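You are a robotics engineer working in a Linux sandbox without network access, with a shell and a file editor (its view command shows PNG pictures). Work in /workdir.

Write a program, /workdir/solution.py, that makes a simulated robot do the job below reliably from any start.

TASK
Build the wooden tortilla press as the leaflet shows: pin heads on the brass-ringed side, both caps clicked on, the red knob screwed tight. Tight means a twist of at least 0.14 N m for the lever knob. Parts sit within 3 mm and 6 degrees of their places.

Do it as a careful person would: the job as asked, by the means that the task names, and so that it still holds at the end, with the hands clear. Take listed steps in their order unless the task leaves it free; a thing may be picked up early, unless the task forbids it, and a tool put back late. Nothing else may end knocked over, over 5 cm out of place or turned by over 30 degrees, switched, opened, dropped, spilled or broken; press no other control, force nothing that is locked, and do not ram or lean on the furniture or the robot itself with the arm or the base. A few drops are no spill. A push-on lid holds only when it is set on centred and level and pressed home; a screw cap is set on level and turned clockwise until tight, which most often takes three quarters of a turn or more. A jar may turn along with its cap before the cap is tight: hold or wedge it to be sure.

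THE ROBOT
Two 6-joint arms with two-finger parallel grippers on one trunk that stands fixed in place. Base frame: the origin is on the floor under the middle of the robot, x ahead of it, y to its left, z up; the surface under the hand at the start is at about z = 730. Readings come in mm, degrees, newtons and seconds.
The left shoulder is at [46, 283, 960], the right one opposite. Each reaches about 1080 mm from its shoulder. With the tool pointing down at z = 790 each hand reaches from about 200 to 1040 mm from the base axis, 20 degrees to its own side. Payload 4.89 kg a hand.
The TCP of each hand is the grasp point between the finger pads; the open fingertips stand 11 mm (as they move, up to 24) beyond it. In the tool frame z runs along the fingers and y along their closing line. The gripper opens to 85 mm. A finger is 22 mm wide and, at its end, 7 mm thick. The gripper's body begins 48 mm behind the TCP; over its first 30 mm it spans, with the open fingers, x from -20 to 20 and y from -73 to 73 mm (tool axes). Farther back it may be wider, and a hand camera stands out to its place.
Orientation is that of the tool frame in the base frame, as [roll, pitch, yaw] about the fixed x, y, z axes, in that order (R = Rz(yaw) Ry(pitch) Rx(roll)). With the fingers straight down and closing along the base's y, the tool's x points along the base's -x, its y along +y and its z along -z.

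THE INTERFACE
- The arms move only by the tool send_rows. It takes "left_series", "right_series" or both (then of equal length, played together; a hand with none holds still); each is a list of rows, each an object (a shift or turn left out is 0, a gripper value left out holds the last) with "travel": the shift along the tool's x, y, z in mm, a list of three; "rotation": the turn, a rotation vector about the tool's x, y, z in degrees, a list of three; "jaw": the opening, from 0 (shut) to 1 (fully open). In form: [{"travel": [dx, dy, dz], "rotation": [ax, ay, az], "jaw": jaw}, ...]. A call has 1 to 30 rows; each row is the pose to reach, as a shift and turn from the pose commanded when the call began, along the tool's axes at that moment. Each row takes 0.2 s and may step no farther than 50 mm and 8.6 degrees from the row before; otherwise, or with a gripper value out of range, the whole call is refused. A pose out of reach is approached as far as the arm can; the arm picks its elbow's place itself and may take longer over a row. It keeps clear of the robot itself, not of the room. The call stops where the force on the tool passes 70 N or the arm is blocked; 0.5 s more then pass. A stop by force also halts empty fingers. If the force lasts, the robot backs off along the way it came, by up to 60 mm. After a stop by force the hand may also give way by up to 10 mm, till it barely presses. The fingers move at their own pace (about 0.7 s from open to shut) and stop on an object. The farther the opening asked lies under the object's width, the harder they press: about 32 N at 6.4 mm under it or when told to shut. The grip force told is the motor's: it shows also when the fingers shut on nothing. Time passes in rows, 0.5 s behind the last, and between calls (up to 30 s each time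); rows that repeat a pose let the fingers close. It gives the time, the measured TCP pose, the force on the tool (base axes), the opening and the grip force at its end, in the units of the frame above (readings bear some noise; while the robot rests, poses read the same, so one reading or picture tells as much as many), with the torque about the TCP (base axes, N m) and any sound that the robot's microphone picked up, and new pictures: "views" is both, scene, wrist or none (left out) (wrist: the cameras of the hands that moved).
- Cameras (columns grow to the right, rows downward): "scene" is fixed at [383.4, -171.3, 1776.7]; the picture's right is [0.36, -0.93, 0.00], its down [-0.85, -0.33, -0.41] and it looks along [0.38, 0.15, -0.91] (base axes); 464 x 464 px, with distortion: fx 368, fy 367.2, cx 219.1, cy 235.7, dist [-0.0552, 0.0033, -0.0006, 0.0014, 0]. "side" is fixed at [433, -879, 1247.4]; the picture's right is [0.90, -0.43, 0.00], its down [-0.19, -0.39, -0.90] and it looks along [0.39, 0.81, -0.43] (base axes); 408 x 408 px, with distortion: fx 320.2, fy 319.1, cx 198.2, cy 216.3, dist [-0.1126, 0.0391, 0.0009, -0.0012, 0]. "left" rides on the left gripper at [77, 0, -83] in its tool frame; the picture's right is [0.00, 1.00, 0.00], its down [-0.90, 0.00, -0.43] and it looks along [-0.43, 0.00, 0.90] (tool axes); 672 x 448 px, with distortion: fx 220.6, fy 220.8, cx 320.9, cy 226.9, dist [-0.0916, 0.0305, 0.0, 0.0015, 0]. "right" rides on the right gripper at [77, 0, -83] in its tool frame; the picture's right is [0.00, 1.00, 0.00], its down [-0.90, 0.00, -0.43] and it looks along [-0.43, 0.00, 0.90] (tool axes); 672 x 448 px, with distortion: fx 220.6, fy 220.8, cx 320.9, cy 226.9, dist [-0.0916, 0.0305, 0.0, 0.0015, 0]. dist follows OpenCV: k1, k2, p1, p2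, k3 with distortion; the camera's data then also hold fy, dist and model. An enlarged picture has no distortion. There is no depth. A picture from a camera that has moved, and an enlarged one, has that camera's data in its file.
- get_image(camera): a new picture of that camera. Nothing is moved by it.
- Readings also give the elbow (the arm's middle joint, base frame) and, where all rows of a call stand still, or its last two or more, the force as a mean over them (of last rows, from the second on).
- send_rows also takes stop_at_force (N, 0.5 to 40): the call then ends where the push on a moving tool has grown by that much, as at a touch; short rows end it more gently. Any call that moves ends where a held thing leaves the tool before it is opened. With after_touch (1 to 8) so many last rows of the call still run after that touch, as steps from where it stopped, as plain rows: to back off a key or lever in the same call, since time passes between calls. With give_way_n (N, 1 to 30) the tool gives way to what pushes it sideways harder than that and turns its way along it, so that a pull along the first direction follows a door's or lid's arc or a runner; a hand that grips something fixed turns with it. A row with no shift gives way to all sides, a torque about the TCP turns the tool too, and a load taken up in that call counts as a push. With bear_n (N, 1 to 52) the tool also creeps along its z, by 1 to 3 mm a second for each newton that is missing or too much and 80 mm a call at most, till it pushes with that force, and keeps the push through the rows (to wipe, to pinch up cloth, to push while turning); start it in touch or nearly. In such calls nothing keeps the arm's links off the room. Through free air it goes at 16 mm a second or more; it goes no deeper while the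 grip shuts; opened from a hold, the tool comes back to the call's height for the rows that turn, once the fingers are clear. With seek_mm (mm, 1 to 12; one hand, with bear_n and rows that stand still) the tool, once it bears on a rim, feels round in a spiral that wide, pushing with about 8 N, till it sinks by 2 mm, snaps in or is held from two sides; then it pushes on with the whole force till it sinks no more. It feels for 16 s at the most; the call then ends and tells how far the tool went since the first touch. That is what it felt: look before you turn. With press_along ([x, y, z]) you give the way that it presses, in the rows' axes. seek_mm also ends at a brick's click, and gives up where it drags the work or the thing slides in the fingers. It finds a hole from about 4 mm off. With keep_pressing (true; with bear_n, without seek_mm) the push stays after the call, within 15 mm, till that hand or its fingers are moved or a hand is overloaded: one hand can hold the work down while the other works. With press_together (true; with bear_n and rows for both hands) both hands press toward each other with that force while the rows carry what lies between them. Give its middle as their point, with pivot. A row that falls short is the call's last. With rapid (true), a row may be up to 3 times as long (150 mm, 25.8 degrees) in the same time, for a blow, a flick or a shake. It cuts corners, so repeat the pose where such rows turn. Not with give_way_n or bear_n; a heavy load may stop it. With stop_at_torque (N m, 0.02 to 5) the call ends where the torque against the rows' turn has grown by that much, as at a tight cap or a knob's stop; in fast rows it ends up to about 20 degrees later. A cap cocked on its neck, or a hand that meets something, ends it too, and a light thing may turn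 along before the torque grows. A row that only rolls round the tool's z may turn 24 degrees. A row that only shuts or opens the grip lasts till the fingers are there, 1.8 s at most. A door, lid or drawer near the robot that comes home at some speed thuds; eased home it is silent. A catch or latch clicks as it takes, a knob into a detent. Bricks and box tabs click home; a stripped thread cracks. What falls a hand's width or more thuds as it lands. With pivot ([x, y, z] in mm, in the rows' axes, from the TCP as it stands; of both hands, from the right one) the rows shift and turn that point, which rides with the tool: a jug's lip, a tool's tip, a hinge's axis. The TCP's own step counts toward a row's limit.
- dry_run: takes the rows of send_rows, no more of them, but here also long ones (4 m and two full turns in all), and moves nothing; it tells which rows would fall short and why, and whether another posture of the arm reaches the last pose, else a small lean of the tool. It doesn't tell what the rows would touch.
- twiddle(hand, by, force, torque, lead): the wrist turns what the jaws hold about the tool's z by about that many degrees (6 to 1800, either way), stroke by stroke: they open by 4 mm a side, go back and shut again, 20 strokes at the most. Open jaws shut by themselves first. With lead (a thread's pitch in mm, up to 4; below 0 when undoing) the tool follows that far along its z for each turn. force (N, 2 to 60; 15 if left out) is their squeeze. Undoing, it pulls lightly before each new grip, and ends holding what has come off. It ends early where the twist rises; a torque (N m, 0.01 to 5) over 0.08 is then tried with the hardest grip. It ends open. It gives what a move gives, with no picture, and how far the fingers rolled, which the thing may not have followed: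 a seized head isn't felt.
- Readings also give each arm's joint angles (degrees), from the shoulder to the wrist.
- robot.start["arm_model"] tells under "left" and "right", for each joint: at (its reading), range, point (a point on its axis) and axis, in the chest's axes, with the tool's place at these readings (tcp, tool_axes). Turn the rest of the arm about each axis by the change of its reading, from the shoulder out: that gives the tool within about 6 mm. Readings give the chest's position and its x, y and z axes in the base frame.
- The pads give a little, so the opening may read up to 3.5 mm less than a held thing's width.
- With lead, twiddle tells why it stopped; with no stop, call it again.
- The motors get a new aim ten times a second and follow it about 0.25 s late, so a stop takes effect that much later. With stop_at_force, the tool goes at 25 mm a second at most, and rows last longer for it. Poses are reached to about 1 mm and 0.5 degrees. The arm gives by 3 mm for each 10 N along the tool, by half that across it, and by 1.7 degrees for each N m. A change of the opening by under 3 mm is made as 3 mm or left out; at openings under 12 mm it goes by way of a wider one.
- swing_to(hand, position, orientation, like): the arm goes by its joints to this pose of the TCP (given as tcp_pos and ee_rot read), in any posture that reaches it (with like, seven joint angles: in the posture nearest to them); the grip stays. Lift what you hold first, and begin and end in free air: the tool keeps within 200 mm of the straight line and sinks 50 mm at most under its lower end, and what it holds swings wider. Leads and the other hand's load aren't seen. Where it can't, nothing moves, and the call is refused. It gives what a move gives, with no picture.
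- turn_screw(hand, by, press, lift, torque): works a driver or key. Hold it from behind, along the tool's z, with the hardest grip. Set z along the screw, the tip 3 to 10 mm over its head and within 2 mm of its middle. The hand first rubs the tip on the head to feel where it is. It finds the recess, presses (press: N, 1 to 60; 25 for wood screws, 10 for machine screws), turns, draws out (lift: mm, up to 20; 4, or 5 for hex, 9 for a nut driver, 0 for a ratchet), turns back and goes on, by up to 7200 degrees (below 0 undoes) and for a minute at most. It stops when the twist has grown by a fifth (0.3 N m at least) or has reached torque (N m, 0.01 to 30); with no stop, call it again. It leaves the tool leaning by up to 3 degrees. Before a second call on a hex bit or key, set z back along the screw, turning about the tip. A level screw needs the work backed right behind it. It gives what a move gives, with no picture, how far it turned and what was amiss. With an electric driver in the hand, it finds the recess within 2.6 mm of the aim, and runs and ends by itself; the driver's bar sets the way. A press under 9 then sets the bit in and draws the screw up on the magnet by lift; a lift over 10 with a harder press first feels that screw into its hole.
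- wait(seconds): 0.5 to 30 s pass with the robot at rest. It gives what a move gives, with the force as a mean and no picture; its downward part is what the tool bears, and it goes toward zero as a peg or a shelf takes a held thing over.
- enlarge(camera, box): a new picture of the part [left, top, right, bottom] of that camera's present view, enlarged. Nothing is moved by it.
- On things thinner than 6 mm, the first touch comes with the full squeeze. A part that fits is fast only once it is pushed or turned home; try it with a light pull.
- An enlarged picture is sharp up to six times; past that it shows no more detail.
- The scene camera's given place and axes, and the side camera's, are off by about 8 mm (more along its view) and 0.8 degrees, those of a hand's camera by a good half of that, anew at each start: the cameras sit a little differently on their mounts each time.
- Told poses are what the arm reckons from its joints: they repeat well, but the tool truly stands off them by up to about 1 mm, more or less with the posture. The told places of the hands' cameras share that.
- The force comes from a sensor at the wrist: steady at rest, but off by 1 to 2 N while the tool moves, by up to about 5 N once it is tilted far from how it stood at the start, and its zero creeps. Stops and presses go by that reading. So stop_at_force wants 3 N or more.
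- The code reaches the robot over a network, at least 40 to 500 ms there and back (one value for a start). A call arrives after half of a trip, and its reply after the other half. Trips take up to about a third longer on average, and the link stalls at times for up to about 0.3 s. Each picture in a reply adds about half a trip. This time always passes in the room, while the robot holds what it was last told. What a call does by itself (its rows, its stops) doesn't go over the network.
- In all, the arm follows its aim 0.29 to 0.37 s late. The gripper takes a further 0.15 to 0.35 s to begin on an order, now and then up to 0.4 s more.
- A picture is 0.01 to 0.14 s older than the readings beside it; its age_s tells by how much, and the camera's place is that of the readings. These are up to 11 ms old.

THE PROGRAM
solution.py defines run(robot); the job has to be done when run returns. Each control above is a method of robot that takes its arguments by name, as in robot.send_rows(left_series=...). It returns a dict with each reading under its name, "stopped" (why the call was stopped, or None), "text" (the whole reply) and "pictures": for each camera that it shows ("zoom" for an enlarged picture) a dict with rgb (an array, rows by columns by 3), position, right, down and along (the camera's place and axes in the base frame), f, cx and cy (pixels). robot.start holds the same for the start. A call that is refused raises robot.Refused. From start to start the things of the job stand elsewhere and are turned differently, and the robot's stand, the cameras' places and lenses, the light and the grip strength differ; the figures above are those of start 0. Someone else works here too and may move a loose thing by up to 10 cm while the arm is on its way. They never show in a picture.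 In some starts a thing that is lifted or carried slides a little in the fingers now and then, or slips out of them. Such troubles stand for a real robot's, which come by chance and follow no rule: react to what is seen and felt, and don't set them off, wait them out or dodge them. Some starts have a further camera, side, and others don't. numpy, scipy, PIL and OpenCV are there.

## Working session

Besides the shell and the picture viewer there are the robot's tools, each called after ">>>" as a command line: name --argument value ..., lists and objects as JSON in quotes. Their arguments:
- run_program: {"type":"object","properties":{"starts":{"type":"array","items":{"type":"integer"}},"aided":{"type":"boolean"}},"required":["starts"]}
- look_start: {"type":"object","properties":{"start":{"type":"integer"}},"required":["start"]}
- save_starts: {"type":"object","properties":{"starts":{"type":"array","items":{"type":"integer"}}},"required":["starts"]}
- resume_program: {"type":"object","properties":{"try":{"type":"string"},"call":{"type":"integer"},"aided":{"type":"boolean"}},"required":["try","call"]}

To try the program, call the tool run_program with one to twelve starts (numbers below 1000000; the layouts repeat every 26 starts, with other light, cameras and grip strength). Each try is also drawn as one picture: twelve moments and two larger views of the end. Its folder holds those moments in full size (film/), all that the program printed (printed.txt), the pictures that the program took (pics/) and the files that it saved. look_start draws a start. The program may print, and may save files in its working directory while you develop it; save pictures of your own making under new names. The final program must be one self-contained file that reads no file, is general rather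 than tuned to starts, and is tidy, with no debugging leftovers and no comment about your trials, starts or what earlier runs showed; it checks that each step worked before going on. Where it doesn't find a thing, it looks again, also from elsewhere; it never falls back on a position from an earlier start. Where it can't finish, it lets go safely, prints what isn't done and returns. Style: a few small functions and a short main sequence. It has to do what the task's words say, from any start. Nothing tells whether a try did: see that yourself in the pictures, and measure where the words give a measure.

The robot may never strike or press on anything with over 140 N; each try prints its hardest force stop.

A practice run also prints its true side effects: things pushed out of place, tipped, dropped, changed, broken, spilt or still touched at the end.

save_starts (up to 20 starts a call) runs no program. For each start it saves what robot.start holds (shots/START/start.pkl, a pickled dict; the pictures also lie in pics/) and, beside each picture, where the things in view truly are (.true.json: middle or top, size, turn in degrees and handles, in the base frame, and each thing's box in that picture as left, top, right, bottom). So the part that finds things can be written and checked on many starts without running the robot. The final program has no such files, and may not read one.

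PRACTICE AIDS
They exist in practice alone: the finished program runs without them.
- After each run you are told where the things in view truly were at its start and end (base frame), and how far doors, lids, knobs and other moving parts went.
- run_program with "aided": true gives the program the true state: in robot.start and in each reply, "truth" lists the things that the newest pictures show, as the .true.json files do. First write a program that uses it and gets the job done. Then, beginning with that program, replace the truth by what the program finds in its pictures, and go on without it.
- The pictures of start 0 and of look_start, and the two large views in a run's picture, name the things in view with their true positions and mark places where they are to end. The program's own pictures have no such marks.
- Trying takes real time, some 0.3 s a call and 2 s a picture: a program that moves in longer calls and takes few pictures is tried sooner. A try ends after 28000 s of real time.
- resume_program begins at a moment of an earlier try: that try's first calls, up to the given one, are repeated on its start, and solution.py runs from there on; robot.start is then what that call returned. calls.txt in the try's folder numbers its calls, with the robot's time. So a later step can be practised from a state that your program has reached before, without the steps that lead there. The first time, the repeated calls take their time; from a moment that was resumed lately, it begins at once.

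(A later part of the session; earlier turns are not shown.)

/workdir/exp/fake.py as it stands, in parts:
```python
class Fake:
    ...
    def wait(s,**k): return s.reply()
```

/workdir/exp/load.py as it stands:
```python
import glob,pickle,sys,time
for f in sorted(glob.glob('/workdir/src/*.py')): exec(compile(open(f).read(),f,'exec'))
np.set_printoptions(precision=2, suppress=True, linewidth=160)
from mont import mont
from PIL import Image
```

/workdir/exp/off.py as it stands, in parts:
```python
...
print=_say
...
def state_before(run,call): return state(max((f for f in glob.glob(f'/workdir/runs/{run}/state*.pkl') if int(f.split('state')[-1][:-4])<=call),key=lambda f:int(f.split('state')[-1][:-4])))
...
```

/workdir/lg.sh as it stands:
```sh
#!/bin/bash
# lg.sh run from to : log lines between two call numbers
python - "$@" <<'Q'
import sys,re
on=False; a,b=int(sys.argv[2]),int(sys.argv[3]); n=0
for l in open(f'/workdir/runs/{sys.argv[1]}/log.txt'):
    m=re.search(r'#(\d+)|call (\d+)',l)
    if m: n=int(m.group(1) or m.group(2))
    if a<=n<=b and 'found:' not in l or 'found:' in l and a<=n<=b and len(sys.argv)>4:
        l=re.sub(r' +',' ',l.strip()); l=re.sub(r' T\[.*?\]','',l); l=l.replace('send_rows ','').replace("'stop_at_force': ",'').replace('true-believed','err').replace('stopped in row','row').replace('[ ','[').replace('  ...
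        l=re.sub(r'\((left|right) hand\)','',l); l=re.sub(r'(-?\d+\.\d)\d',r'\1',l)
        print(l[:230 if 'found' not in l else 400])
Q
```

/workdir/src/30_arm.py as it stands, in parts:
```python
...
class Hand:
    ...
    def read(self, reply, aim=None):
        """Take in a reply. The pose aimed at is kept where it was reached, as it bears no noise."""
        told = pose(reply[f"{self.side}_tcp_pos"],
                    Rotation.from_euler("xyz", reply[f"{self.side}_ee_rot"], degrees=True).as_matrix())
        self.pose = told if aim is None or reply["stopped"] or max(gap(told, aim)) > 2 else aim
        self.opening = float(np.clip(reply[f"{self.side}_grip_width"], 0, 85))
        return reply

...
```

```bash
cd /workdir && cat src/45_find.py src/70_job.py
```

```text
# ---------------------------------------------------------------- finding

STEP = 2.5
GRID = np.stack(np.meshgrid(np.arange(520, 1250, STEP), np.arange(-720, 560, STEP), indexing="ij"), 2)
GREEN, BROWN, YELLOW, RED, BLACK, STEEL, SEEN = range(7)
LOOKS = {BASE: (BROWN, 28, 72), LID: (BROWN, 22, 72), LEVER: (YELLOW, 15, 90), BLOCK: (YELLOW, 9, 36),
         KNOB: (RED, 22, 1), CAP: (BLACK, 11, 1), PIN: (STEEL, 6, 72)}


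def overhead(view, image, height=0.0):
    """What an image of the view holds for each cell of the table, at a height over it."""
    points = np.c_[GRID.reshape(-1, 2), np.full(GRID.size // 2, TABLE + height)]
    return sample(image, view.pixels(points).reshape(GRID.shape), cv2.BORDER_CONSTANT)


def silhouette(view, bodies, grow):
    mask = np.zeros(PICTURE[::-1], np.uint8)
    for body in bodies:
        for solid in body.shape.solids:
            pixels = view.pixels(at(body.pose, solid.corners)).clip(-9999, 9999).round().astype(np.int32)
            cv2.fillConvexPoly(mask, cv2.convexHull(pixels), 1)
    return cv2.dilate(mask, np.ones((2 * grow + 1,) * 2, np.uint8)) > 0


def colours(view):
    """For each pixel, which of the colours it has. The table's green sets the white balance."""
    seen = ~silhouette(view, [view.gripper], 6)
    middle = (abs(GRID[..., 0] - 830) < 150) & (abs(GRID[..., 1] + 100) < 480)
    middle &= overhead(view, seen.astype(np.float32)) > 0.99
    rgb = cv2.GaussianBlur(view.picture["rgb"].astype(np.float32), (0, 0), 0.6) + 1
    tints = overhead(view, rgb / rgb[..., 1:2])[middle]
    rgb *= (0.76, 1, 0.89) / np.median(tints[tints[:, 0] <= np.median(tints[:, 0])], axis=0)
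    hue, rich, _ = cv2.split(cv2.cvtColor(rgb, cv2.COLOR_RGB2HSV))
    hue = (hue + 60) % 360 - 60
    change = np.log((rgb + 10) / (cv2.medianBlur(rgb.clip(0, 255).astype(np.uint8), 41) + 10.0))
    lighter, redder = change.mean(2), change[..., 0] - change[..., 1]
    odd = (np.maximum(lighter, 0) / 0.12 + redder / 0.09 - 0.6).clip(0, 1) * (rich < 0.2)
    dark = ((-0.18 - lighter) / 0.2).clip(0, 1) * (rich < 0.25) * (redder / 0.06).clip(0, 1)
    maps = [(abs(hue - 150) < 45) * (rich > 0.06) * (1 - odd), (abs(hue - 17) < 14) * (rich > 0.25),
            (abs(hue - 61) < 30) * (rich > 0.14), (abs(hue + 4) < 15) * (rich > 0.4), dark, odd, seen]
    return (np.dstack(maps) * seen[..., None]).astype(np.float32)


def footprint(shape, T, grow=0):
    """The cells that a shape covers, around the place under its middle."""
    half = int(shape.radius / STEP) + 7
    mask = np.zeros((2 * half + 1,) * 2, np.uint8)
    for solid in shape.solids:
        cells = at(T, solid.corners)[:, 1::-1] - at(T, shape.centre)[1::-1]
        cv2.fillConvexPoly(mask, cv2.convexHull(((cells / STEP + half) * 16).astype(np.int32)), 1, shift=4)
    return cv2.dilate(mask, np.ones((2 * grow + 1,) * 2, np.uint8)).astype(np.float32)


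def candidates(cell, part, maps):
    """Places where a patch of the part's colour and form lies on the table: (score, pose), best first."""
    colour, height, turns = LOOKS[part.kind]
    total = sum(overhead(view, image * ~silhouette(view, cell.bodies(part), 3)[..., None], height)
                for view, image in maps)
    own, green, seen = total[..., colour] * cell.top, total[..., GREEN], total[..., SEEN]
    small = colour in (RED, BLACK, STEEL)
    inside = np.minimum(1.3 * own / (seen + 0.3), 0.9) if small else (own - green) / (own + green + 0.1)
    outside = (3 * green - 2 * seen if small else green - 2 * own) / (seen + 0.3)
    poses, scores = [flat(0, 0, 360 * k / turns) @ rest for rest in part.kind.rests for k in range(turns)], []
    for T in poses:
        body, ring = footprint(part.shape, T), footprint(part.shape, T, 5) - footprint(part.shape, T, 2)
        scores.append(cv2.filter2D(inside, -1, body / body.sum()) + cv2.filter2D(outside, -1, 0.4 * ring / ring.sum()))
    best, which, found = np.max(scores, 0) * cell.top, np.argmax(scores, 0), []
    for _ in range(3):
        spot = np.unravel_index(best.argmax(), best.shape)
        T = poses[which[spot]]
        found.append((best[spot], shifted(T, np.r_[GRID[spot] - at(T, part.shape.centre)[:2], 0])))
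        best[np.linalg.norm(GRID - GRID[spot], axis=2) < 0.5 * part.shape.radius + 10] = 0
    return found


def chart_table(cell, maps):
    """Find the table's top and its near edge."""
    green = sum(overhead(view, image[..., GREEN]) for view, image in maps) > 0.5
    green = cv2.morphologyEx(green.astype(np.uint8), cv2.MORPH_OPEN, np.ones((3, 3), np.uint8)) > 0
    rows = np.flatnonzero(green.sum(1) * STEP > 450)
    if not len(rows):
        raise Trouble("the table is not in sight")
    columns = np.flatnonzero(green[rows[0]:rows[0] + 120].sum(0) * STEP > 80)
    cell.edge, cell.top = GRID[rows[0], 0, 0], np.zeros(green.shape, bool)
    cell.top[rows[0] + 1:, columns[0] + 8:columns[-1] - 7] = True


def chart_clutter(cell, maps):
    """Put walls of points around what is neither table nor part: low around small things, else high."""
    total = sum(overhead(view, image * ~silhouette(view, cell.bodies(), 6)[..., None]) for view, image in maps)
    strange = cell.top & (total[..., GREEN] < 0.5) & (total[..., SEEN] > 0.9)
    strange = cv2.morphologyEx(strange.astype(np.uint8), cv2.MORPH_OPEN, np.ones((2, 2), np.uint8))
    strange = cv2.morphologyEx(strange, cv2.MORPH_CLOSE, np.ones((13, 13), np.uint8))
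    walls = [np.zeros((0, 3))]
    for contour in cv2.findContours(strange, cv2.RETR_EXTERNAL, cv2.CHAIN_APPROX_NONE)[0]:
        area, rim = cv2.contourArea(contour) * STEP ** 2, GRID[contour[::3, 0, 1], contour[::3, 0, 0]]
        if area > 500 and rim[:, 0].max() > cell.edge + 50:
            walls += [np.c_[rim, np.full(len(rim), TABLE + z)] for z in range(4, 300 if area > 3000 else 30, 12)]
    cell.clutter = np.vstack(walls)


def flips(part, T):
    """A pose of the part and, where that looks much the same, the pose end for end."""
    middle = pose(at(T, part.shape.centre))
    return [T, middle @ turn(Z, 180) @ inv(middle) @ T] if part.kind in (BASE, LEVER, PIN) else [T]


def locate(cell, part, maps):
    """Set the pose of a part that has none to what best suits the views, if anything does."""
    best = (1.3, None)
    for score, T in candidates(cell, part, maps):
        for start in flips(part, T)[:1 if part.kind is PIN else 2] if score + 1 > best[0] else []:
            part.pose = start
            shown = [(view.probe(*sight(cell, view, part)[1:], 1), view) for view, _ in maps]
            shown = sorted(((probe.weights.sum(), view) for probe, view in shown if probe), key=lambda item: -item[0])
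            fits = [fit(cell, view, part, start, 4, 3) for _, view in shown[:2]] or [(0, None)]
            best = max(best, (score + np.mean([support for support, _ in fits]), max(fits, key=first)[1]), key=first)
    part.pose = best[1]


def survey(cell, wanted):
    """Look over the table and find the wanted parts; look again from elsewhere for those that are missing."""
    maps = []
    for x, azimuth in ((720, 180), (780, 140), (760, 220)):
        for hand, ys in zip(cell.hands, ((200, -40), (-260, -480))):
            for y in ys if hand.part is None else ():
                travel(cell, hand, pose((x, y, 1050)) @ tool(azimuth, -10), 85)
                view = hand.look(np.array(list(product((x - 100, x + 330), (y - 230, y + 230), (TABLE,)))))
                maps.append((view, colours(view)))
            park(cell, hand)
        chart_table(cell, maps)
        for part in wanted:
            part.pose = None
        for part in sorted(wanted, key=lambda part: list(LOOKS).index(part.kind)):
            locate(cell, part, maps)
        if all(part.pose is not None for part in wanted):
            return maps
    raise Trouble("not found: " + ", ".join(part.name for part in wanted if part.pose is None))
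# ---------------------------------------------------------------- handling

SEARCH = [(0, 0)] + [(r * np.cos(a), r * np.sin(a)) for r in (1.3, 2.6) for a in np.radians((0, 180, 90, 270))]
TIGHT = 0.2


def take(cell, plan, part):
    """Grip a part after a second look. Tells whether it did: the part may lie otherwise than planned."""
    hand, grip = plan.hand, plan.grip
    park(cell, cell.other(hand))
    part.pose = plan.source
    travel(cell, hand, shifted(part.pose @ grip.pose, hover(part)), grip.width + SPARE)
    measure(cell, hand, part)
    if max(gap(plan.source, part.pose)) > 15:
        return False
    goal = part.pose @ grip.pose
    hand.move(shifted(goal, hover(part)))
    if hand.move(goal, 5, stop_at_force=8):
        raise Trouble(f"something is in the way at the {part.name}")
    hand.jaws(0)
    if abs(hand.opening - grip.width) > 4:
        part.ride(None)
        raise Trouble(f"the fingers missed the {part.name}")
    hand.part, hand.spot, part.carrier, part.offset = part, part.pose, hand, inv(grip.pose)
    return True


def release(hand, way, carrier=None):
    """Leave the held part to its new carrier, and draw back along the way."""
    hand.leave(carrier)
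    hand.jaws(hand.opening + LET_GO)
    hand.move(shifted(hand.pose, way))


def set_down(cell, hand, spot):
    part = hand.part
    travel(cell, hand, shifted(spot, 20 * Z) @ inv(part.offset))
    hand.bring(shifted(spot, -0.5 * Z), 2.5, stop_at_force=12)
    part.pose = spot
    release(hand, hover(part))


def shift(cell, part, goals, keep_free=()):
    """Move a part to a better spot; where it cannot be gripped, move its nearest neighbour away instead."""
    plan = relay_plan(cell, part, goals, keep_free)
    for other in sorted((p for p in cell.parts if p.loose and p is not part),
                        key=lambda p: apart(p.shape, p.pose, part.shape, part.pose, 200))[:2]:
        if plan is None:
            part, plan = other, relay_plan(cell, other, seats(cell, other, []), [*keep_free, Body(other.shape, other.pose)])
    if plan is None:
        raise Trouble("a part is out of reach")
    if take(cell, plan, part):
        set_down(cell, plan.hand, plan.goal)


def fetch(cell, part):
    """Bring a part before its seat and line it up. Gives the hand and the seat, turned as that hand holds it."""
    goals = seats(cell, part, cell.bodies(part))
    for _ in range(4):
        plan = best_plan(picks(cell, part, part.pose, goals), goals)
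        if plan is None:
            shift(cell, part, goals)
        elif take(cell, plan, part):
            seat = inv(part.host.pose) @ plan.goal
            travel(cell, plan.hand, plan.goal @ pose((0, 0, part.run)) @ plan.grip.pose)
            aim(cell, plan.hand, seat)
            return plan.hand, seat
    raise Trouble(f"the {part.name} could not be fetched")


def push_in(hand, goal, force, beyond, slack=2.0):
    """Push the held part to within the slack of a pose; where it is blocked, try again a little to each side.
    Tells whether it met something there."""
    part = hand.part
    for x, y in SEARCH:
        hand.bring(goal @ pose((x, y, (inv(goal) @ part.pose)[2, 3])))
        met = hand.bring(goal @ pose((x, y, -beyond)), 2, stop_at_force=force)
        short = (inv(goal) @ part.pose)[2, 3]
        if short < slack:
            return met
        hand.bring(goal @ pose((x, y, short + 3)))
    back_out(hand, goal, "does not go in")


def back_out(hand, goal, why):
    hand.bring(goal @ pose((0, 0, hand.part.run)), 8)
    raise Trouble(f"the {hand.part.name} {why}")


def slide_base(cell):
    """Slide the base to where the hands can do all the fitting, after clearing its way."""
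    base, start, site = cell.base, cell.base.pose, building_site(cell)
    room = sweep(start, site)
    for part in in_the_way(cell, room):
        base.pose = site
        goals = seats(cell, part, [])
        base.pose = start
        shift(cell, part, goals, room)
    holds = list(product(cell.hands, BASE.grips))
    plan = room and best_plan(picks(cell, base, start, holds), picks(cell, base, site, holds))
    if plan and take(cell, plan, base):
        plan.hand.bring(site, 8, stop_at_force=20)
        release(plan.hand, hover(base))


def take_stock(cell):
    """Find the base and the loose parts, and get the base ready."""
    chart_clutter(cell, survey(cell, [part for part in cell.parts if part.carrier is None]))
    slide_base(cell)
    inspect(cell)


# ---------------------------------------------------------------- the leaflet's steps

def lay_on(cell, part):
    hand, seat = fetch(cell, part)
    goal = part.host.pose @ seat
    if not push_in(hand, goal, 14, 9):
        back_out(hand, goal, "finds nothing to rest on")
    part.pose = goal
    release(hand, hover(part), part.host)


def push_pin(cell, pin):
    hand, seat = fetch(cell, pin)
    goal = cell.base.pose @ seat
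    push_in(hand, goal, 5, 1.5)
    pin.pose = goal
    release(hand, 40 * goal[:3, 2], cell.base)


def back_pin(cell, hand, pin):
    """Set the shut fingertips against the head of a pin."""
    grip = min((pin.home @ spin @ PIN.grips[0].pose for spin in PIN.spins), key=lambda T: strain(hand.side, T))
    outward, corners = pin.home[:3, 2], (pad(1, 0).corners * (1, 0, 1)) @ grip[:3, :3].T
    touch = pose(at(pin.home, (0, 0, 16)) - corners[(corners @ outward).argmin()], grip[:3, :3])
    travel(cell, hand, shifted(touch, 15 * outward), 0)
    hand.move(shifted(touch, -2 * outward), 1, stop_at_force=3)


def click_cap(cell, cap):
    hand, seat = fetch(cell, cap)
    goal, helper = cell.base.pose @ seat, cell.other(hand)
    back_pin(cell, helper, cell.parts[cell.parts.index(cap) - 1])
    push_in(hand, goal @ pose((0, 0, 2)), 6, 1)
    steps = np.linspace(0.8, 20, 25)[:, None] * goal[:3, 2]
    reply = cell.robot.send_rows(**hand.rows([shifted(hand.pose, -step) for step in steps]),
                                 **helper.rows([shifted(helper.pose, step) for step in steps]), stop_at_force=30)
    hand.read(reply), helper.read(reply)
    helper.move(shifted(helper.pose, -20 * goal[:3, 2]))
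    if "snap" not in reply["text"]:
        back_out(hand, goal, "did not click on")
    cap.pose = goal
    release(hand, 40 * goal[:3, 2], cell.base)


def start_knob(cell, knob):
    """Set the knob on its stud and give it a first turn under a light push."""
    hand, seat = fetch(cell, knob)
    hand.roll(-160)
    goal = pose(at(knob.host.pose, seat[:3, 3]), knob.pose[:3, :3])
    push_in(hand, goal, 5, 0, 6)
    hand.roll(160, bear_n=6)
    release(hand, hover(knob), knob.host)


def tighten(cell, knob):
    """Screw the knob down until it is tight, with the lever held straight in its fork."""
    options = picks(cell, knob, knob.pose, [(hand, KNOB.grips[0]) for hand in cell.hands])
    plan, lever = best_plan(options, options), knob.host
    if plan is None or not take(cell, plan, knob):
        raise Trouble("the knob is out of reach")
    hand, place = plan.hand, at(lever.home @ knob.seat, plan.grip.pose[:3, 3] + Z)
    hand.leave(lever)
    for _ in range(8):
        hand.move(pose(place, hand.pose[:3, :3]), 2, stop_at_force=8)
        text = hand.read(cell.robot.twiddle(hand=hand.side, by=720, force=15, torque=TIGHT, lead=1.0))["text"]
        if "shut on nothing" in text:
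            knob.ride(None)
            raise Trouble("the knob fell off")
        if "torque asked" in text:
            hand.move(shifted(hand.pose, hover(knob)))
            knob.pose = knob.home
            return inspect(cell)
    raise Trouble("the knob does not get tight")


STEPS = {LID: lay_on, BLOCK: lay_on, LEVER: lay_on, PIN: push_pin, CAP: click_cap, KNOB: start_knob}


def build(cell):
    for hand in cell.hands:
        if hand.mount.pose is CAMERA:
            calibrate(cell, hand)
    take_stock(cell)
    for part in cell.parts:
        if part.loose:
            STEPS[part.kind](cell, part)
            inspect(cell)
    tighten(cell, cell.parts[-1])


def let_go(cell):
    """Put back what is held, and take the hands clear of the work."""
    for hand in sorted(cell.hands, key=lambda hand: hand.part is not None):
        with suppress(Trouble, cell.robot.Refused):
            if hand.part:
                set_down(cell, hand, hand.spot)
        with suppress(Trouble, cell.robot.Refused):
            if hand.part:
                hand.move(shifted(hand.pose, -200 * Z), 5, stop_at_force=12)
                hand.leave()
            hand.jaws(hand.opening + LET_GO)
            park(cell, hand)


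def run(robot):
    cell = Cell(robot)
    for _ in range(8):
        try:
            build(cell)
            return
        except (Trouble, robot.Refused) as trouble:
            print("Setback:", trouble)
        finally:
            let_go(cell)
    print("Not done:", *[f"fitting the {part.name}," for part in cell.parts if part.loose], "tightening the knob")
```

```bash
cd /workdir && cat dev_common.py exp/m3.py exp/off.py exp/ed.py exp/m1.py; cat exp/t2.py; ls exp runs | head -100; ls runs/020_start1 | head -50
```

```text
# ================================================================ development hooks
import time as _time, sys as _sys
np.set_printoptions(precision=2, suppress=True, linewidth=200)
_LOG = dict(n=0, call=0, truth=[])
_say = print
def print(*a, **k):
    with open('log.txt', 'a') as f: _say(*a, **k, file=f)
    if a and isinstance(a[0], str) and a[0] in ('Setback:', 'Not done:'): _say(f"#{_LOG['call']}", *[str(x)[:110] for x in a[1:]])
_adjust = adjust
def _name(b): return getattr(b, 'name', 'body')
def _overlay(view, items, name):
    im = np.ascontiguousarray(view.picture['rgb'][..., ::-1]).copy()
    for b, others, colour in items:
        eye = at(inv(b.pose), view.camera[:3, 3])
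        scale = view.picture['f'] / max(np.linalg.norm(b.shape.centre - eye), .8 * b.shape.radius)
        p, _, _, l = b.shape.outline(eye, 5 / scale)
        seen = view.shows(at(b.pose, l), [b, *others])
        for u, v in view.pixels(at(b.pose, p[seen])).round().astype(int): im[v, u] = colour; im[v, u + 1] = colour
    cv2.imwrite(name, im)
def adjust(sights, mover, frame, tolerances):
    before = mover.pose
    s = _adjust(sights, mover, frame, tolerances)
    if mover is not sights[0][0].mount and _LOG.get('on', True):
        v, b, o = sights[0]
        if not hasattr(v, 'tag'):
            _LOG['n'] += 1; v.tag = f"o{_LOG['n']:03d}"; v.items = {}
        for _, c, o in sights: v.items[c] = (c, o, (0, 0, 255) if isinstance(getattr(c, 'carrier', None), Hand) else (255, 255, 0))
        _overlay(v, v.items.values(), v.tag + '.png')
        print(f"   fit {v.tag} f{v.picture['f']:.0f} {_name(b)} sup {s:.2f}", twist(inv(before) @ mover.pose))
    return s
class _Spy:
    def __init__(s, robot): s.robot = robot
    def __getattr__(s, k):
        f = getattr(s.robot, k)
        if k == 'start': return dict(f, pictures=_LOG.get('pictures') or f['pictures'])
        if k == 'Refused': return f
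        def g(**kw):
            r = f(**kw); _LOG['call'] += 1; _LOG['last'] = r
            if r.get('truth') and k in ('enlarge', 'get_image'):
                new = r['truth']; _LOG['truth'] = new + [t for t in _LOG['truth'] if not any(n['name'] == t['name'] and (t['name'] not in ('hinge pin', 'pin cap') or np.linalg.norm(np.subtract(n['centre'], t['centre'])) < 10) for n in new)][:20]
            if k in ('enlarge', 'get_image', 'wait'): return r
            opts = {a: b for a, b in kw.items() if not a.endswith('_series')}
            sides = [a[:-7] for a in kw if a.endswith('_series')] or [kw.get('hand', 'left')]
            extra = [l for l in r['text'].split('\n') if not l.startswith(('left', 'right', 'chest', 'time_s', 'truth')) and 'joints allow' not in l and not l.startswith('hardest') and l.strip()]
            if 'leant' in r['text'] or 'thud' in r['text'] or 'crack' in r['text']: _say(f"#{_LOG['call']}", extra[0][:80])
            if opts or extra or r['stopped']:
                print(f" #{_LOG['call']} {k} {opts}", *[f"{d[0]} p{np.array(r[d+'_tcp_pos'])} F{np.array(r[d+'_force'])} T{np.array(r[d+'_torque'])} w{r[d+'_grip_width']}" for d in sides], ' / '.join(extra).replace('the force on the tool changed by as much as was asked; the commanded pose now lies on the row\'s line, as far along as the tool got','touch')[:400])
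            return r
        return g
def _trace(name):
    f = globals()[name]
    def g(*a, **k):
        print(f">> #{_LOG['call']} {name}", *[_name(x) if isinstance(x, (Body, Part)) else x.side if isinstance(x, Hand) else f"[{x.hand.side} cost {x.cost:.1f} grip {x.grip.cost:.1f} to {x.goal[:3,3]}]" if isinstance(x, Plan) else '' for x in a])
        return f(*a, **k)
    globals()[name] = g
def truth_pose(t):
    k = {'press base': BASE, 'press lid': LID, 'pressure block': BLOCK, 'press lever': LEVER, 'hinge pin': PIN, 'lever knob': KNOB, 'pin cap': CAP}.get(t['name'])
    if k is None: return None, None
    T = flat(*t['centre'][:2], t['yaw'] + 90 * (k is PIN)) @ k.rests[0]
    return k, shifted(T, (t['centre'] - at(T, k.shape.centre)) * (1, 1, 0))

import pickle as _pickle
def _save(cell, tag):
    ref = lambda c: None if c is None else ('h', c.side) if isinstance(c, Hand) else ('p', c.name)
    _pickle.dump(dict(parts=[(ref(p.carrier), p.offset) for p in cell.parts], mounts=[h.mount.pose for h in cell.hands], call=_LOG['call'], n=_LOG['n'],
        table=(cell.edge, cell.top, cell.clutter), pictures={k: dict(v, rgb=None) for k, v in cell.robot.start['pictures'].items()}), open(f'state{_LOG["call"]}.pkl', 'wb'))
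    print(f'== checkpoint {tag} call {_LOG["call"]}')
def _load(robot, f):
    d = _pickle.load(open(f, 'rb')); _LOG.update(pictures=d['pictures'], call=d['call'], n=d['n'])
    cell = Cell(robot); cell.edge, cell.top, cell.clutter = d['table']
    for h, m in zip(cell.hands, d['mounts']): h.mount.pose = m
    for p, (c, o) in zip(cell.parts, d['parts']):
        p.carrier = None if c is None else next(x for x in cell.hands if x.side == c[1]) if c[0] == 'h' else next(x for x in cell.parts if x.name == c[1])
        p.offset = o
        if c and c[0] == 'h': p.carrier.part = p
    return cell
def _truth(*names):
    r = _LOG['last']
    print('   truth:', *[f"{t['name']} {t.get('centre')} y{t.get('yaw')};" for t in r.get('truth', []) if any(n in t['name'] for n in names)])
for _n in ('take','shift','aim','slide_base','take_stock','let_go','back_pin','inspect','set_down'): _trace(_n)
_survey=survey
def survey(cell,wanted):
    _LOG['on']=False
    try:
        if cell.edge: _save(cell,'survey')
        return _survey(cell,wanted)
    finally:
        _LOG['on']=True
        print('   found:',*[f"{p.name} {'-' if p.pose is None else _off(p)};" for p in wanted])
def _step(f):
    def g(cell,part):
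        _save(cell,f.__name__+' '+part.name); f(cell,part)
    return g
for _k in STEPS: STEPS[_k]=_step(STEPS[_k])
tighten=_step(tighten)
def _true(p):
    T=[t for t in _LOG['truth'] if truth_pose(t)[0] is p.kind]
    c=at(p.pose,p.shape.centre)
    return min(T,key=lambda t:np.linalg.norm(c-t['centre'])) if T else None
def _off(p):
    t=_true(p)
    return '?' if t is None else f"{(t['centre']-at(p.pose,p.shape.centre)).round(1)} t{t['tilt']}"
_fit_held=fit_held
def fit_held(cell,view,hand):
    a=_off(hand.part); _fit_held(cell,view,hand); print('   held',hand.part.name,'true-believed',a,'->',_off(hand.part))
_measure=measure
def measure(cell,hand,part):
    try: _measure(cell,hand,part)
    finally: print('   measured',part.name,'true-believed',_off(part),*(['off seat',twist(inv(part.home)@part.pose)] if part.carrier else []))
_run=run
def run(robot):
    try: _run(_Spy(robot))
    finally:
        _say('calls',_LOG['call'],'t',_LOG['last']['time_s'])
exec(open('/workdir/exp/load.py').read()); exec(open('/workdir/dev_common.py').read()); exec(open('/workdir/exp/fake.py').read())
print=_say
def state(f):
    R=Fake(pickle.load(open('/workdir/shots/0/start.pkl','rb'))); cell=_load(R,f)
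    for h in cell.hands: h.pose=R.T[h.side]=pose((500, 430 * SIDES[h.side], 1020)) @ tool(180)
    return cell
def draw(cell,name,extra=()):
    im=np.full((600,1100,3),255,np.uint8); px=lambda p:np.c_[500-p[:,1],1150-p[:,0]].astype(np.int32)
    cv2.line(im,(0,int(1150-cell.edge)),(1100,int(1150-cell.edge)),(0,150,0))
    for (u,v),z in zip(px(cell.clutter),cell.clutter[:,2]): cv2.circle(im,(int(u),int(v)),1,(0,0,255) if z>790 else (255,150,0))
    for c,bs in (((0,0,0),[(b.shape,b.pose) for b in cell.bodies()]),((255,0,255),extra)):
        for sh,T in bs:
            for s in sh.solids: cv2.polylines(im,[cv2.convexHull(px(at(T,s.corners)))],True,c)
    cv2.imwrite(name,im)
import json
def zooms(run): return sorted(glob.glob(f'/workdir/runs/{run}/pics/*zoom.png'))
def picture(f):
    j=json.load(open(f[:-4]+'.json')); j['rgb']=np.array(Image.open(f).convert('RGB')); return j
def find_zoom(run,tag):
    o=cv2.imread(f'/workdir/runs/{run}/{tag}.png')[::8,::8].astype(int)
    return min(zooms(run),key=lambda f:abs(cv2.imread(f)[::8,::8]-o).mean())
def view_of(run,tag,side,opening):
    d=pickle.load(open(glob.glob(f'/workdir/runs/{run}/state*.pkl')[0],'rb'))
    return View(picture(find_zoom(run,tag)),Body(None,d['mounts'][side=='right']),opening)
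def state_before(run,call): return state(max((f for f in glob.glob(f'/workdir/runs/{run}/state*.pkl') if int(f.split('state')[-1][:-4])<=call),key=lambda f:int(f.split('state')[-1][:-4])))
def rectify(view,T,xs,ys,z,s=6):
    g=np.stack(np.meshgrid(np.arange(*ys,1/s),np.arange(*xs,1/s)),2); P=np.c_[g[...,1].ravel(),g[...,0].ravel(),np.full(g.size//2,z)]
    im=sample(view.picture['rgb'],view.pixels(at(T,P)).reshape(g.shape))[...,::-1].copy()
    for y in range(int(np.ceil(ys[0]/10))*10,ys[1],10): u=int((y-ys[0])*s); cv2.line(im,(u,0),(u,8),(0,0,255)); cv2.putText(im,str(y),(u-12,20),0,.4,(0,0,255))
    return im
def sub(f,*pairs):
    s=open(f).read()
    for a,b in zip(pairs[::2],pairs[1::2]):
        assert s.count(a)==1,(f,a,s.count(a)); s=s.replace(a,b)
    open(f,'w').write(s)
def cut(f,a,b,new):
    s=open(f).read(); i=s.index(a); j=s.index(b,i) if b else len(s); open(f,'w').write(s[:i]+new+s[j:])
def run(robot):
    robot=_Spy(robot); cell=_load(robot,'/workdir/runs/016_start3/state196.pkl')
    base,lid,pin,cap,block,lever,pin2,cap2,knob=cell.parts
    hand=knob.carrier
    seat=min((knob.seat@s for s in KNOB.spins),key=lambda S:gap(lever.pose@S,knob.pose)[1])
    knob.offset=inv(KNOB.grips[0].pose)
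    def roll(by,**k):
        n=int(abs(by)/20)+1
        return hand.follow([hand.pose@turn(Z,by*i/n) for i in range(1,n+1)],**k)
    def rep(): print('short',(inv(lever.pose@seat)@knob.pose)[:3,3],'roll',joints(hand.side,hand.pose)[5],_LOG['last']['right_joint angles'][-1],[l for l in _LOG['last']['text'].split('\n') if 'allow' in l])
    hand.bring(lever.pose@seat@pose((0,0,30))); rep()
    v=hand.look(at(lever.pose,(0,132,30))+np.array(list(product((-25,25),repeat=3))))
    fit(cell,v,lever,lever.pose,1.2,.5)
    hand.bring(lever.pose@seat@pose((0,0,16)))
    j=joints(hand.side,hand.pose)[5]; j2=joints(hand.side,hand.pose@turn(Z,10))[5]
    roll((-160*np.sign(j2-j)-j)*np.sign(j2-j)); rep()
    _save(cell,'rolled')
    hand.move(shifted(hand.pose,-16*Z),1,stop_at_force=5); rep()
    for k in range(4):
        roll(80,bear_n=6); hand.read(_LOG['last']); rep()
    _save(cell,'turned')
    hand.move(shifted(hand.pose,3*Z),.5,stop_at_force=3); rep()
    for k in range(4):
        r=robot.twiddle(hand=hand.side,by=720,force=15,torque=0.2,lead=1.0); hand.read(r); rep()
        hand.look(around(knob,20)); _truth('knob','base','lever')
# offline planner fuzz: python exp/t2.py seed n statefile...
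exec(open('/workdir/exp/off.py').read())
from lay import layout
def adjust(*a): return 1.
def flips(part,T): return [T,T]
def chart_clutter(*a): pass
def print(*a): log.append('!'+str(a[-1]))
_take=take
def take(cell,plan,part):
    R.expect=lambda d:plan.grip.width if plan.hand.side==d else 0
    log.append(f"{part.name.replace('lever ','').replace('lid ','')}:{plan.hand.side[0]}{plan.cost:.0f}")
    if part.name==victim[0]:
        victim[0]=None; P=part.pose
        for _ in range(200):
            a=rng.uniform(0,6.3); T=shifted(P,rng.uniform(50,100)*np.array([np.cos(a),np.sin(a),0]))
            if cell.holds(at(T,part.shape.corners)-(10,0,0)) and cell.clearance([(part.shape,T)],cell.bodies(part))>=8 and np.hypot(*T[:2,3])<1050: part.pose=T; log.append(f'moved{T[:2,3].round()}'); break
        return False
    r=_take(cell,plan,part); R.expect=lambda d:0; return r
def survey(cell,wanted):
    if cell.edge: raise SystemError('resurvey')
    cell.edge,cell.top,cell.clutter=TABLES[k]
    for t in layout(k):
        kd,T=truth_pose(t)
        p=next((p for p in cell.parts if p.kind is kd and p.pose is None),None)
        if p and not any(q.kind is kd and q.pose is not None and gap(q.pose,T)[0]<15 for q in cell.parts): p.pose=T
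_bs=building_site
def building_site(cell):
    T=_bs(cell); log.append(f"site{T[:2,3].round()}{gap(T,cell.base.pose)[1]:.0f}"); return T
_push=push_in
def push_in(*a): _push(*a); return True
Fake.twiddle=lambda s,**k: dict(s.reply(),text='torque asked')
TABLES=pickle.load(open('exp/tables.pkl','rb'))
seed=int(sys.argv[1])
for k in map(int,sys.argv[2:]):
    rng=np.random.default_rng(seed*100+k); victim=[rng.choice([p.name for p in kit()[1:]]+['lid','lever']) if seed else None]
    R=Fake(pickle.load(open(f'shots/{k}/start.pkl','rb'))); log=[]; t0=time.time()
    try: run(R)
    except SystemError as e: log.append('FAIL')
    except Trouble as e: log.append('FAIL '+str(e))
    _say(k,*log,f'sim {R.t:.0f} cpu {time.time()-t0:.0f}',flush=True)
exp:
c1.py
e1.py
e2.py
e3.py
ed.py
f1.py
f2.pkl
f2.py
f3.pkl
f3.py
f4.pkl
f4.py
fake.py
fit0.py
g1.py
g2.py
lay.py
lib0.py
load.py
m1.py
m2.py
m3.py
m4.py
models0.py
models1.py
mont.py
o1.py
off.py
r1.py
t1.py
t10.py
t11.py
t2.py
t3.py
t4.py
t5.pkl
t5.py
t6.py
t7.py
t8.py
t9.py
tables.pkl
u1.py
u2.py
u3.py

runs:
001_start0
003_start0
004_start0
006_start0
006_start1
006_start2
006_start33
006_start37
006_start38
006_start4
006_start5
006_start6
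006_start9
007_start0
008_start10
008_start11
008_start26
008_start27
008_start28
008_start29
008_start30
008_start31
008_start32
008_start35
008_start7
008_start8
009_start0
010_start0
011_start0
012_start0
013_start0
014_start0
015_start0
016_start0
016_start1
016_start2
016_start3
017_start3
018_start0
018_start1
018_start2
018_start3
018_start4
018_start5
019_start2
020_start1
020_start2
020_start4
020_start6
020_start7
020_start8
calls.txt
film
film.png
log.txt
o001.png
o002.png
o003.png
o004.png
o005.png
o006.png
o007.png
o008.png
o009.png
o010.png
o011.png
o012.png
o013.png
o014.png
o015.png
o016.png
o017.png
o018.png
o019.png
o020.png
o021.png
o022.png
o023.png
o024.png
o025.png
o026.png
o027.png
o028.png
o029.png
o030.png
o031.png
o032.png
o033.png
o034.png
o035.png
o036.png
o037.png
o038.png
o039.png
o040.png
o041.png
o042.png
o043.png
o044.png
o045.png
o046.png
```

```bash
cd /workdir && ./lg.sh 020_start1 95 116; echo; sed -n '108,116p' runs/020_start1/calls.txt | cut -c1-300; echo; ./lg.sh 020_start7 215 231; echo; ./lg.sh 020_start8 145 157
```

```text
>> #103 back_pin left lid pin
#106 {3} l p[885.2 -57.3 806.8] F[0.8 2.4 -0.3] w0.0
#108 {6} r p[833.2 -174.1 802.4] F[-2.1 -2.1 -0.5] w17.6
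#109 {30} r p[835.8 -171.8 802.4] F[0. -1.2 -1.4] w17.6 l p[885.7 -56.4 808.4] F[1. 2.2 0.2] w0.0 heard: snap / row 19 : touch
>> #112 inspect
Setback: the left hand was held up on its way
>> #113 let_go

108 254.8 s send_rows
109 259.2 s send_rows
110 260.2 s send_rows
111 262.0 s send_rows
112 263.2 s send_rows
113 270.1 s send_rows
114 271.9 s send_rows
115 276.1 s send_rows
116 277.9 s send_rows

>> #220 back_pin left lever pin
#222 {3} l p[600.2 -85.8 846.6] F[2. -0.4 -0.9] w0.0 row 16 : touch
#224 {6} r p[621.9 -213.2 842.1] F[-1. -0.1 1.] w17.6
#225 {30} r p[622. -211.3 842.7] F[-1.1 -0.9 1.] w17.6 l p[600.7 -86.8 846.8] F[1.7 1.5 0.4] w0.0 heard: snap / row 15 : touch
>> #228 inspect
Setback: the left hand was held up on its way
>> #229 let_go

>> #145 back_pin left lid pin
#148 {3} l p[796.4 -16.6 805.8] F[0.4 0.8 0.2] w0.0
#150 {6} r p[831.8 -141.4 803.8] F[0. -0.2 -1.3] w17.7
#151 {30} r p[831.1 -139.6 804.3] F[-0.6 -1.6 -0.2] w17.7 l p[797.9 -19.1 805.8] F[0.8 3.9 -0.3] w0.0 heard: snap / row 18 : touch
>> #154 inspect
Setback: the left hand was held up on its way
>> #155 let_go
```

```bash
cd /workdir && cp solution.py /tmp/dev_solution.py && cat > solution.py <<'E'
def run(robot):
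    print(robot.start["text"][:1500])
    r = robot.wait(seconds=1)
    print(r["left_tcp_pos"], r["left_ee_rot"])
E
cat > /tmp/a.py <<'E'
exec(open('/workdir/exp/off.py').read())
cell=state_before('020_start1',104)
E
python /tmp/a.py; ls runs/020_start1/*.pkl
```

```text
runs/020_start1/state117.pkl
runs/020_start1/state143.pkl
runs/020_start1/state164.pkl
runs/020_start1/state202.pkl
runs/020_start1/state224.pkl
runs/020_start1/state252.pkl
runs/020_start1/state296.pkl
runs/020_start1/state300.pkl
runs/020_start1/state317.pkl
runs/020_start1/state321.pkl
runs/020_start1/state339.pkl
runs/020_start1/state342.pkl
runs/020_start1/state359.pkl
runs/020_start1/state362.pkl
runs/020_start1/state379.pkl
runs/020_start1/state382.pkl
runs/020_start1/state400.pkl
runs/020_start1/state403.pkl
runs/020_start1/state41.pkl
runs/020_start1/state421.pkl
runs/020_start1/state61.pkl
runs/020_start1/state84.pkl
```

>>> resume_program --try "020_start1" --call 113 --aided true

```text
start 1: the program ran to its end; ended at 272 s after 1 calls; force stops 0; side effects: none; picture: runs/021_start1/film.png
truly, at the start (base frame, mm): press base middle [904.0, -103.0, 790.0], turned -95.0 degrees; press lid middle [916.0, 192.0, 759.0], turned -180.0 degrees; pressure block middle [822.0, -273.0, 737.0], turned 91.0 degrees; press lever middle [972.0, -360.0, 749.0], turned -178.0 degrees; hinge pin middle [707.0, 124.0, 737.0], turned 12.0 degrees; hinge pin middle [803.0, 198.0, 737.0], turned 16.0 degrees; lever knob middle [705.0, -390.0, 745.0], turned 111.0 degrees; pin cap middle [780.0, -326.0, 738.0], turned -159.0 degrees; pin cap middle [872.0, -360.0, 738.0], turned -158.0 degrees
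truly, at the end (base frame, mm): press base middle [765.0, -72.0, 790.0], turned -117.0 degrees; press lid middle [782.0, -81.0, 787.0], turned -118.0 degrees; pressure block middle [822.0, -273.0, 737.0], turned 91.0 degrees; press lever middle [972.0, -360.0, 749.0], turned -178.0 degrees; hinge pin middle [860.0, -118.0, 792.0], turned -28.0 degrees; hinge pin middle [803.0, 198.0, 737.0], turned 16.0 degrees; lever knob middle [705.0, -390.0, 745.0], turned 111.0 degrees; pin cap middle [780.0, -326.0, 738.0], turned -159.0 degrees; pin cap middle [840.0, -156.0, 792.0], turned 152.0 degrees; tortilla press leaflet middle [1176.0, -405.0, 863.0], turned -88.0 degrees; rubber seal middle [1050.0, 310.0, 734.0], turned 0.0 degrees
time_s: 270.1
left_tcp_pos: [738.5, 318.7, 1044.6]
left_ee_rot: [-173.4, 11.3, 134.8]
left_force: [-0.3, 0.7, 0.5]
left_torque: [-0.09, -0.01, 0.01]
left_grip_width: 0.0
left_gripper_force: 28.9
left_joint angles: [-7.4, 23.3, 0.0, 77.4, 102.3, 77.0, -53.1]
left_elbow: [228.0, 435.0, 1350.1]
right_tcp_pos: [816.5, -206.5, 802.8]
right_ee_rot: [159.1, 43.5, -132.0]
right_force: [0.0, 0.8, -0.6]
right_torque: [-0.01, -0.02, 0.03]
right_grip_width: 24.8
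right_gripper_force: 0.1
right_joint angles: [-7.6, 50.2, 0.0, 84.4, 140.5, 43.0, -61.4]
right_elbow: [385.0, -456.0, 1232.0]
left joints allow a turn about the tool's z of: [120.0, -220.0]
chest position: [-0.2, 0.1, 960.1]
chest axes: [[1.0, 0.0001, 0.0001], [-0.0001, 1.0, 0.0], [-0.0001, 0.0, 1.0]]
[738.6, 318.5, 1044.3] [-173.4, 11.2, 134.7]
```

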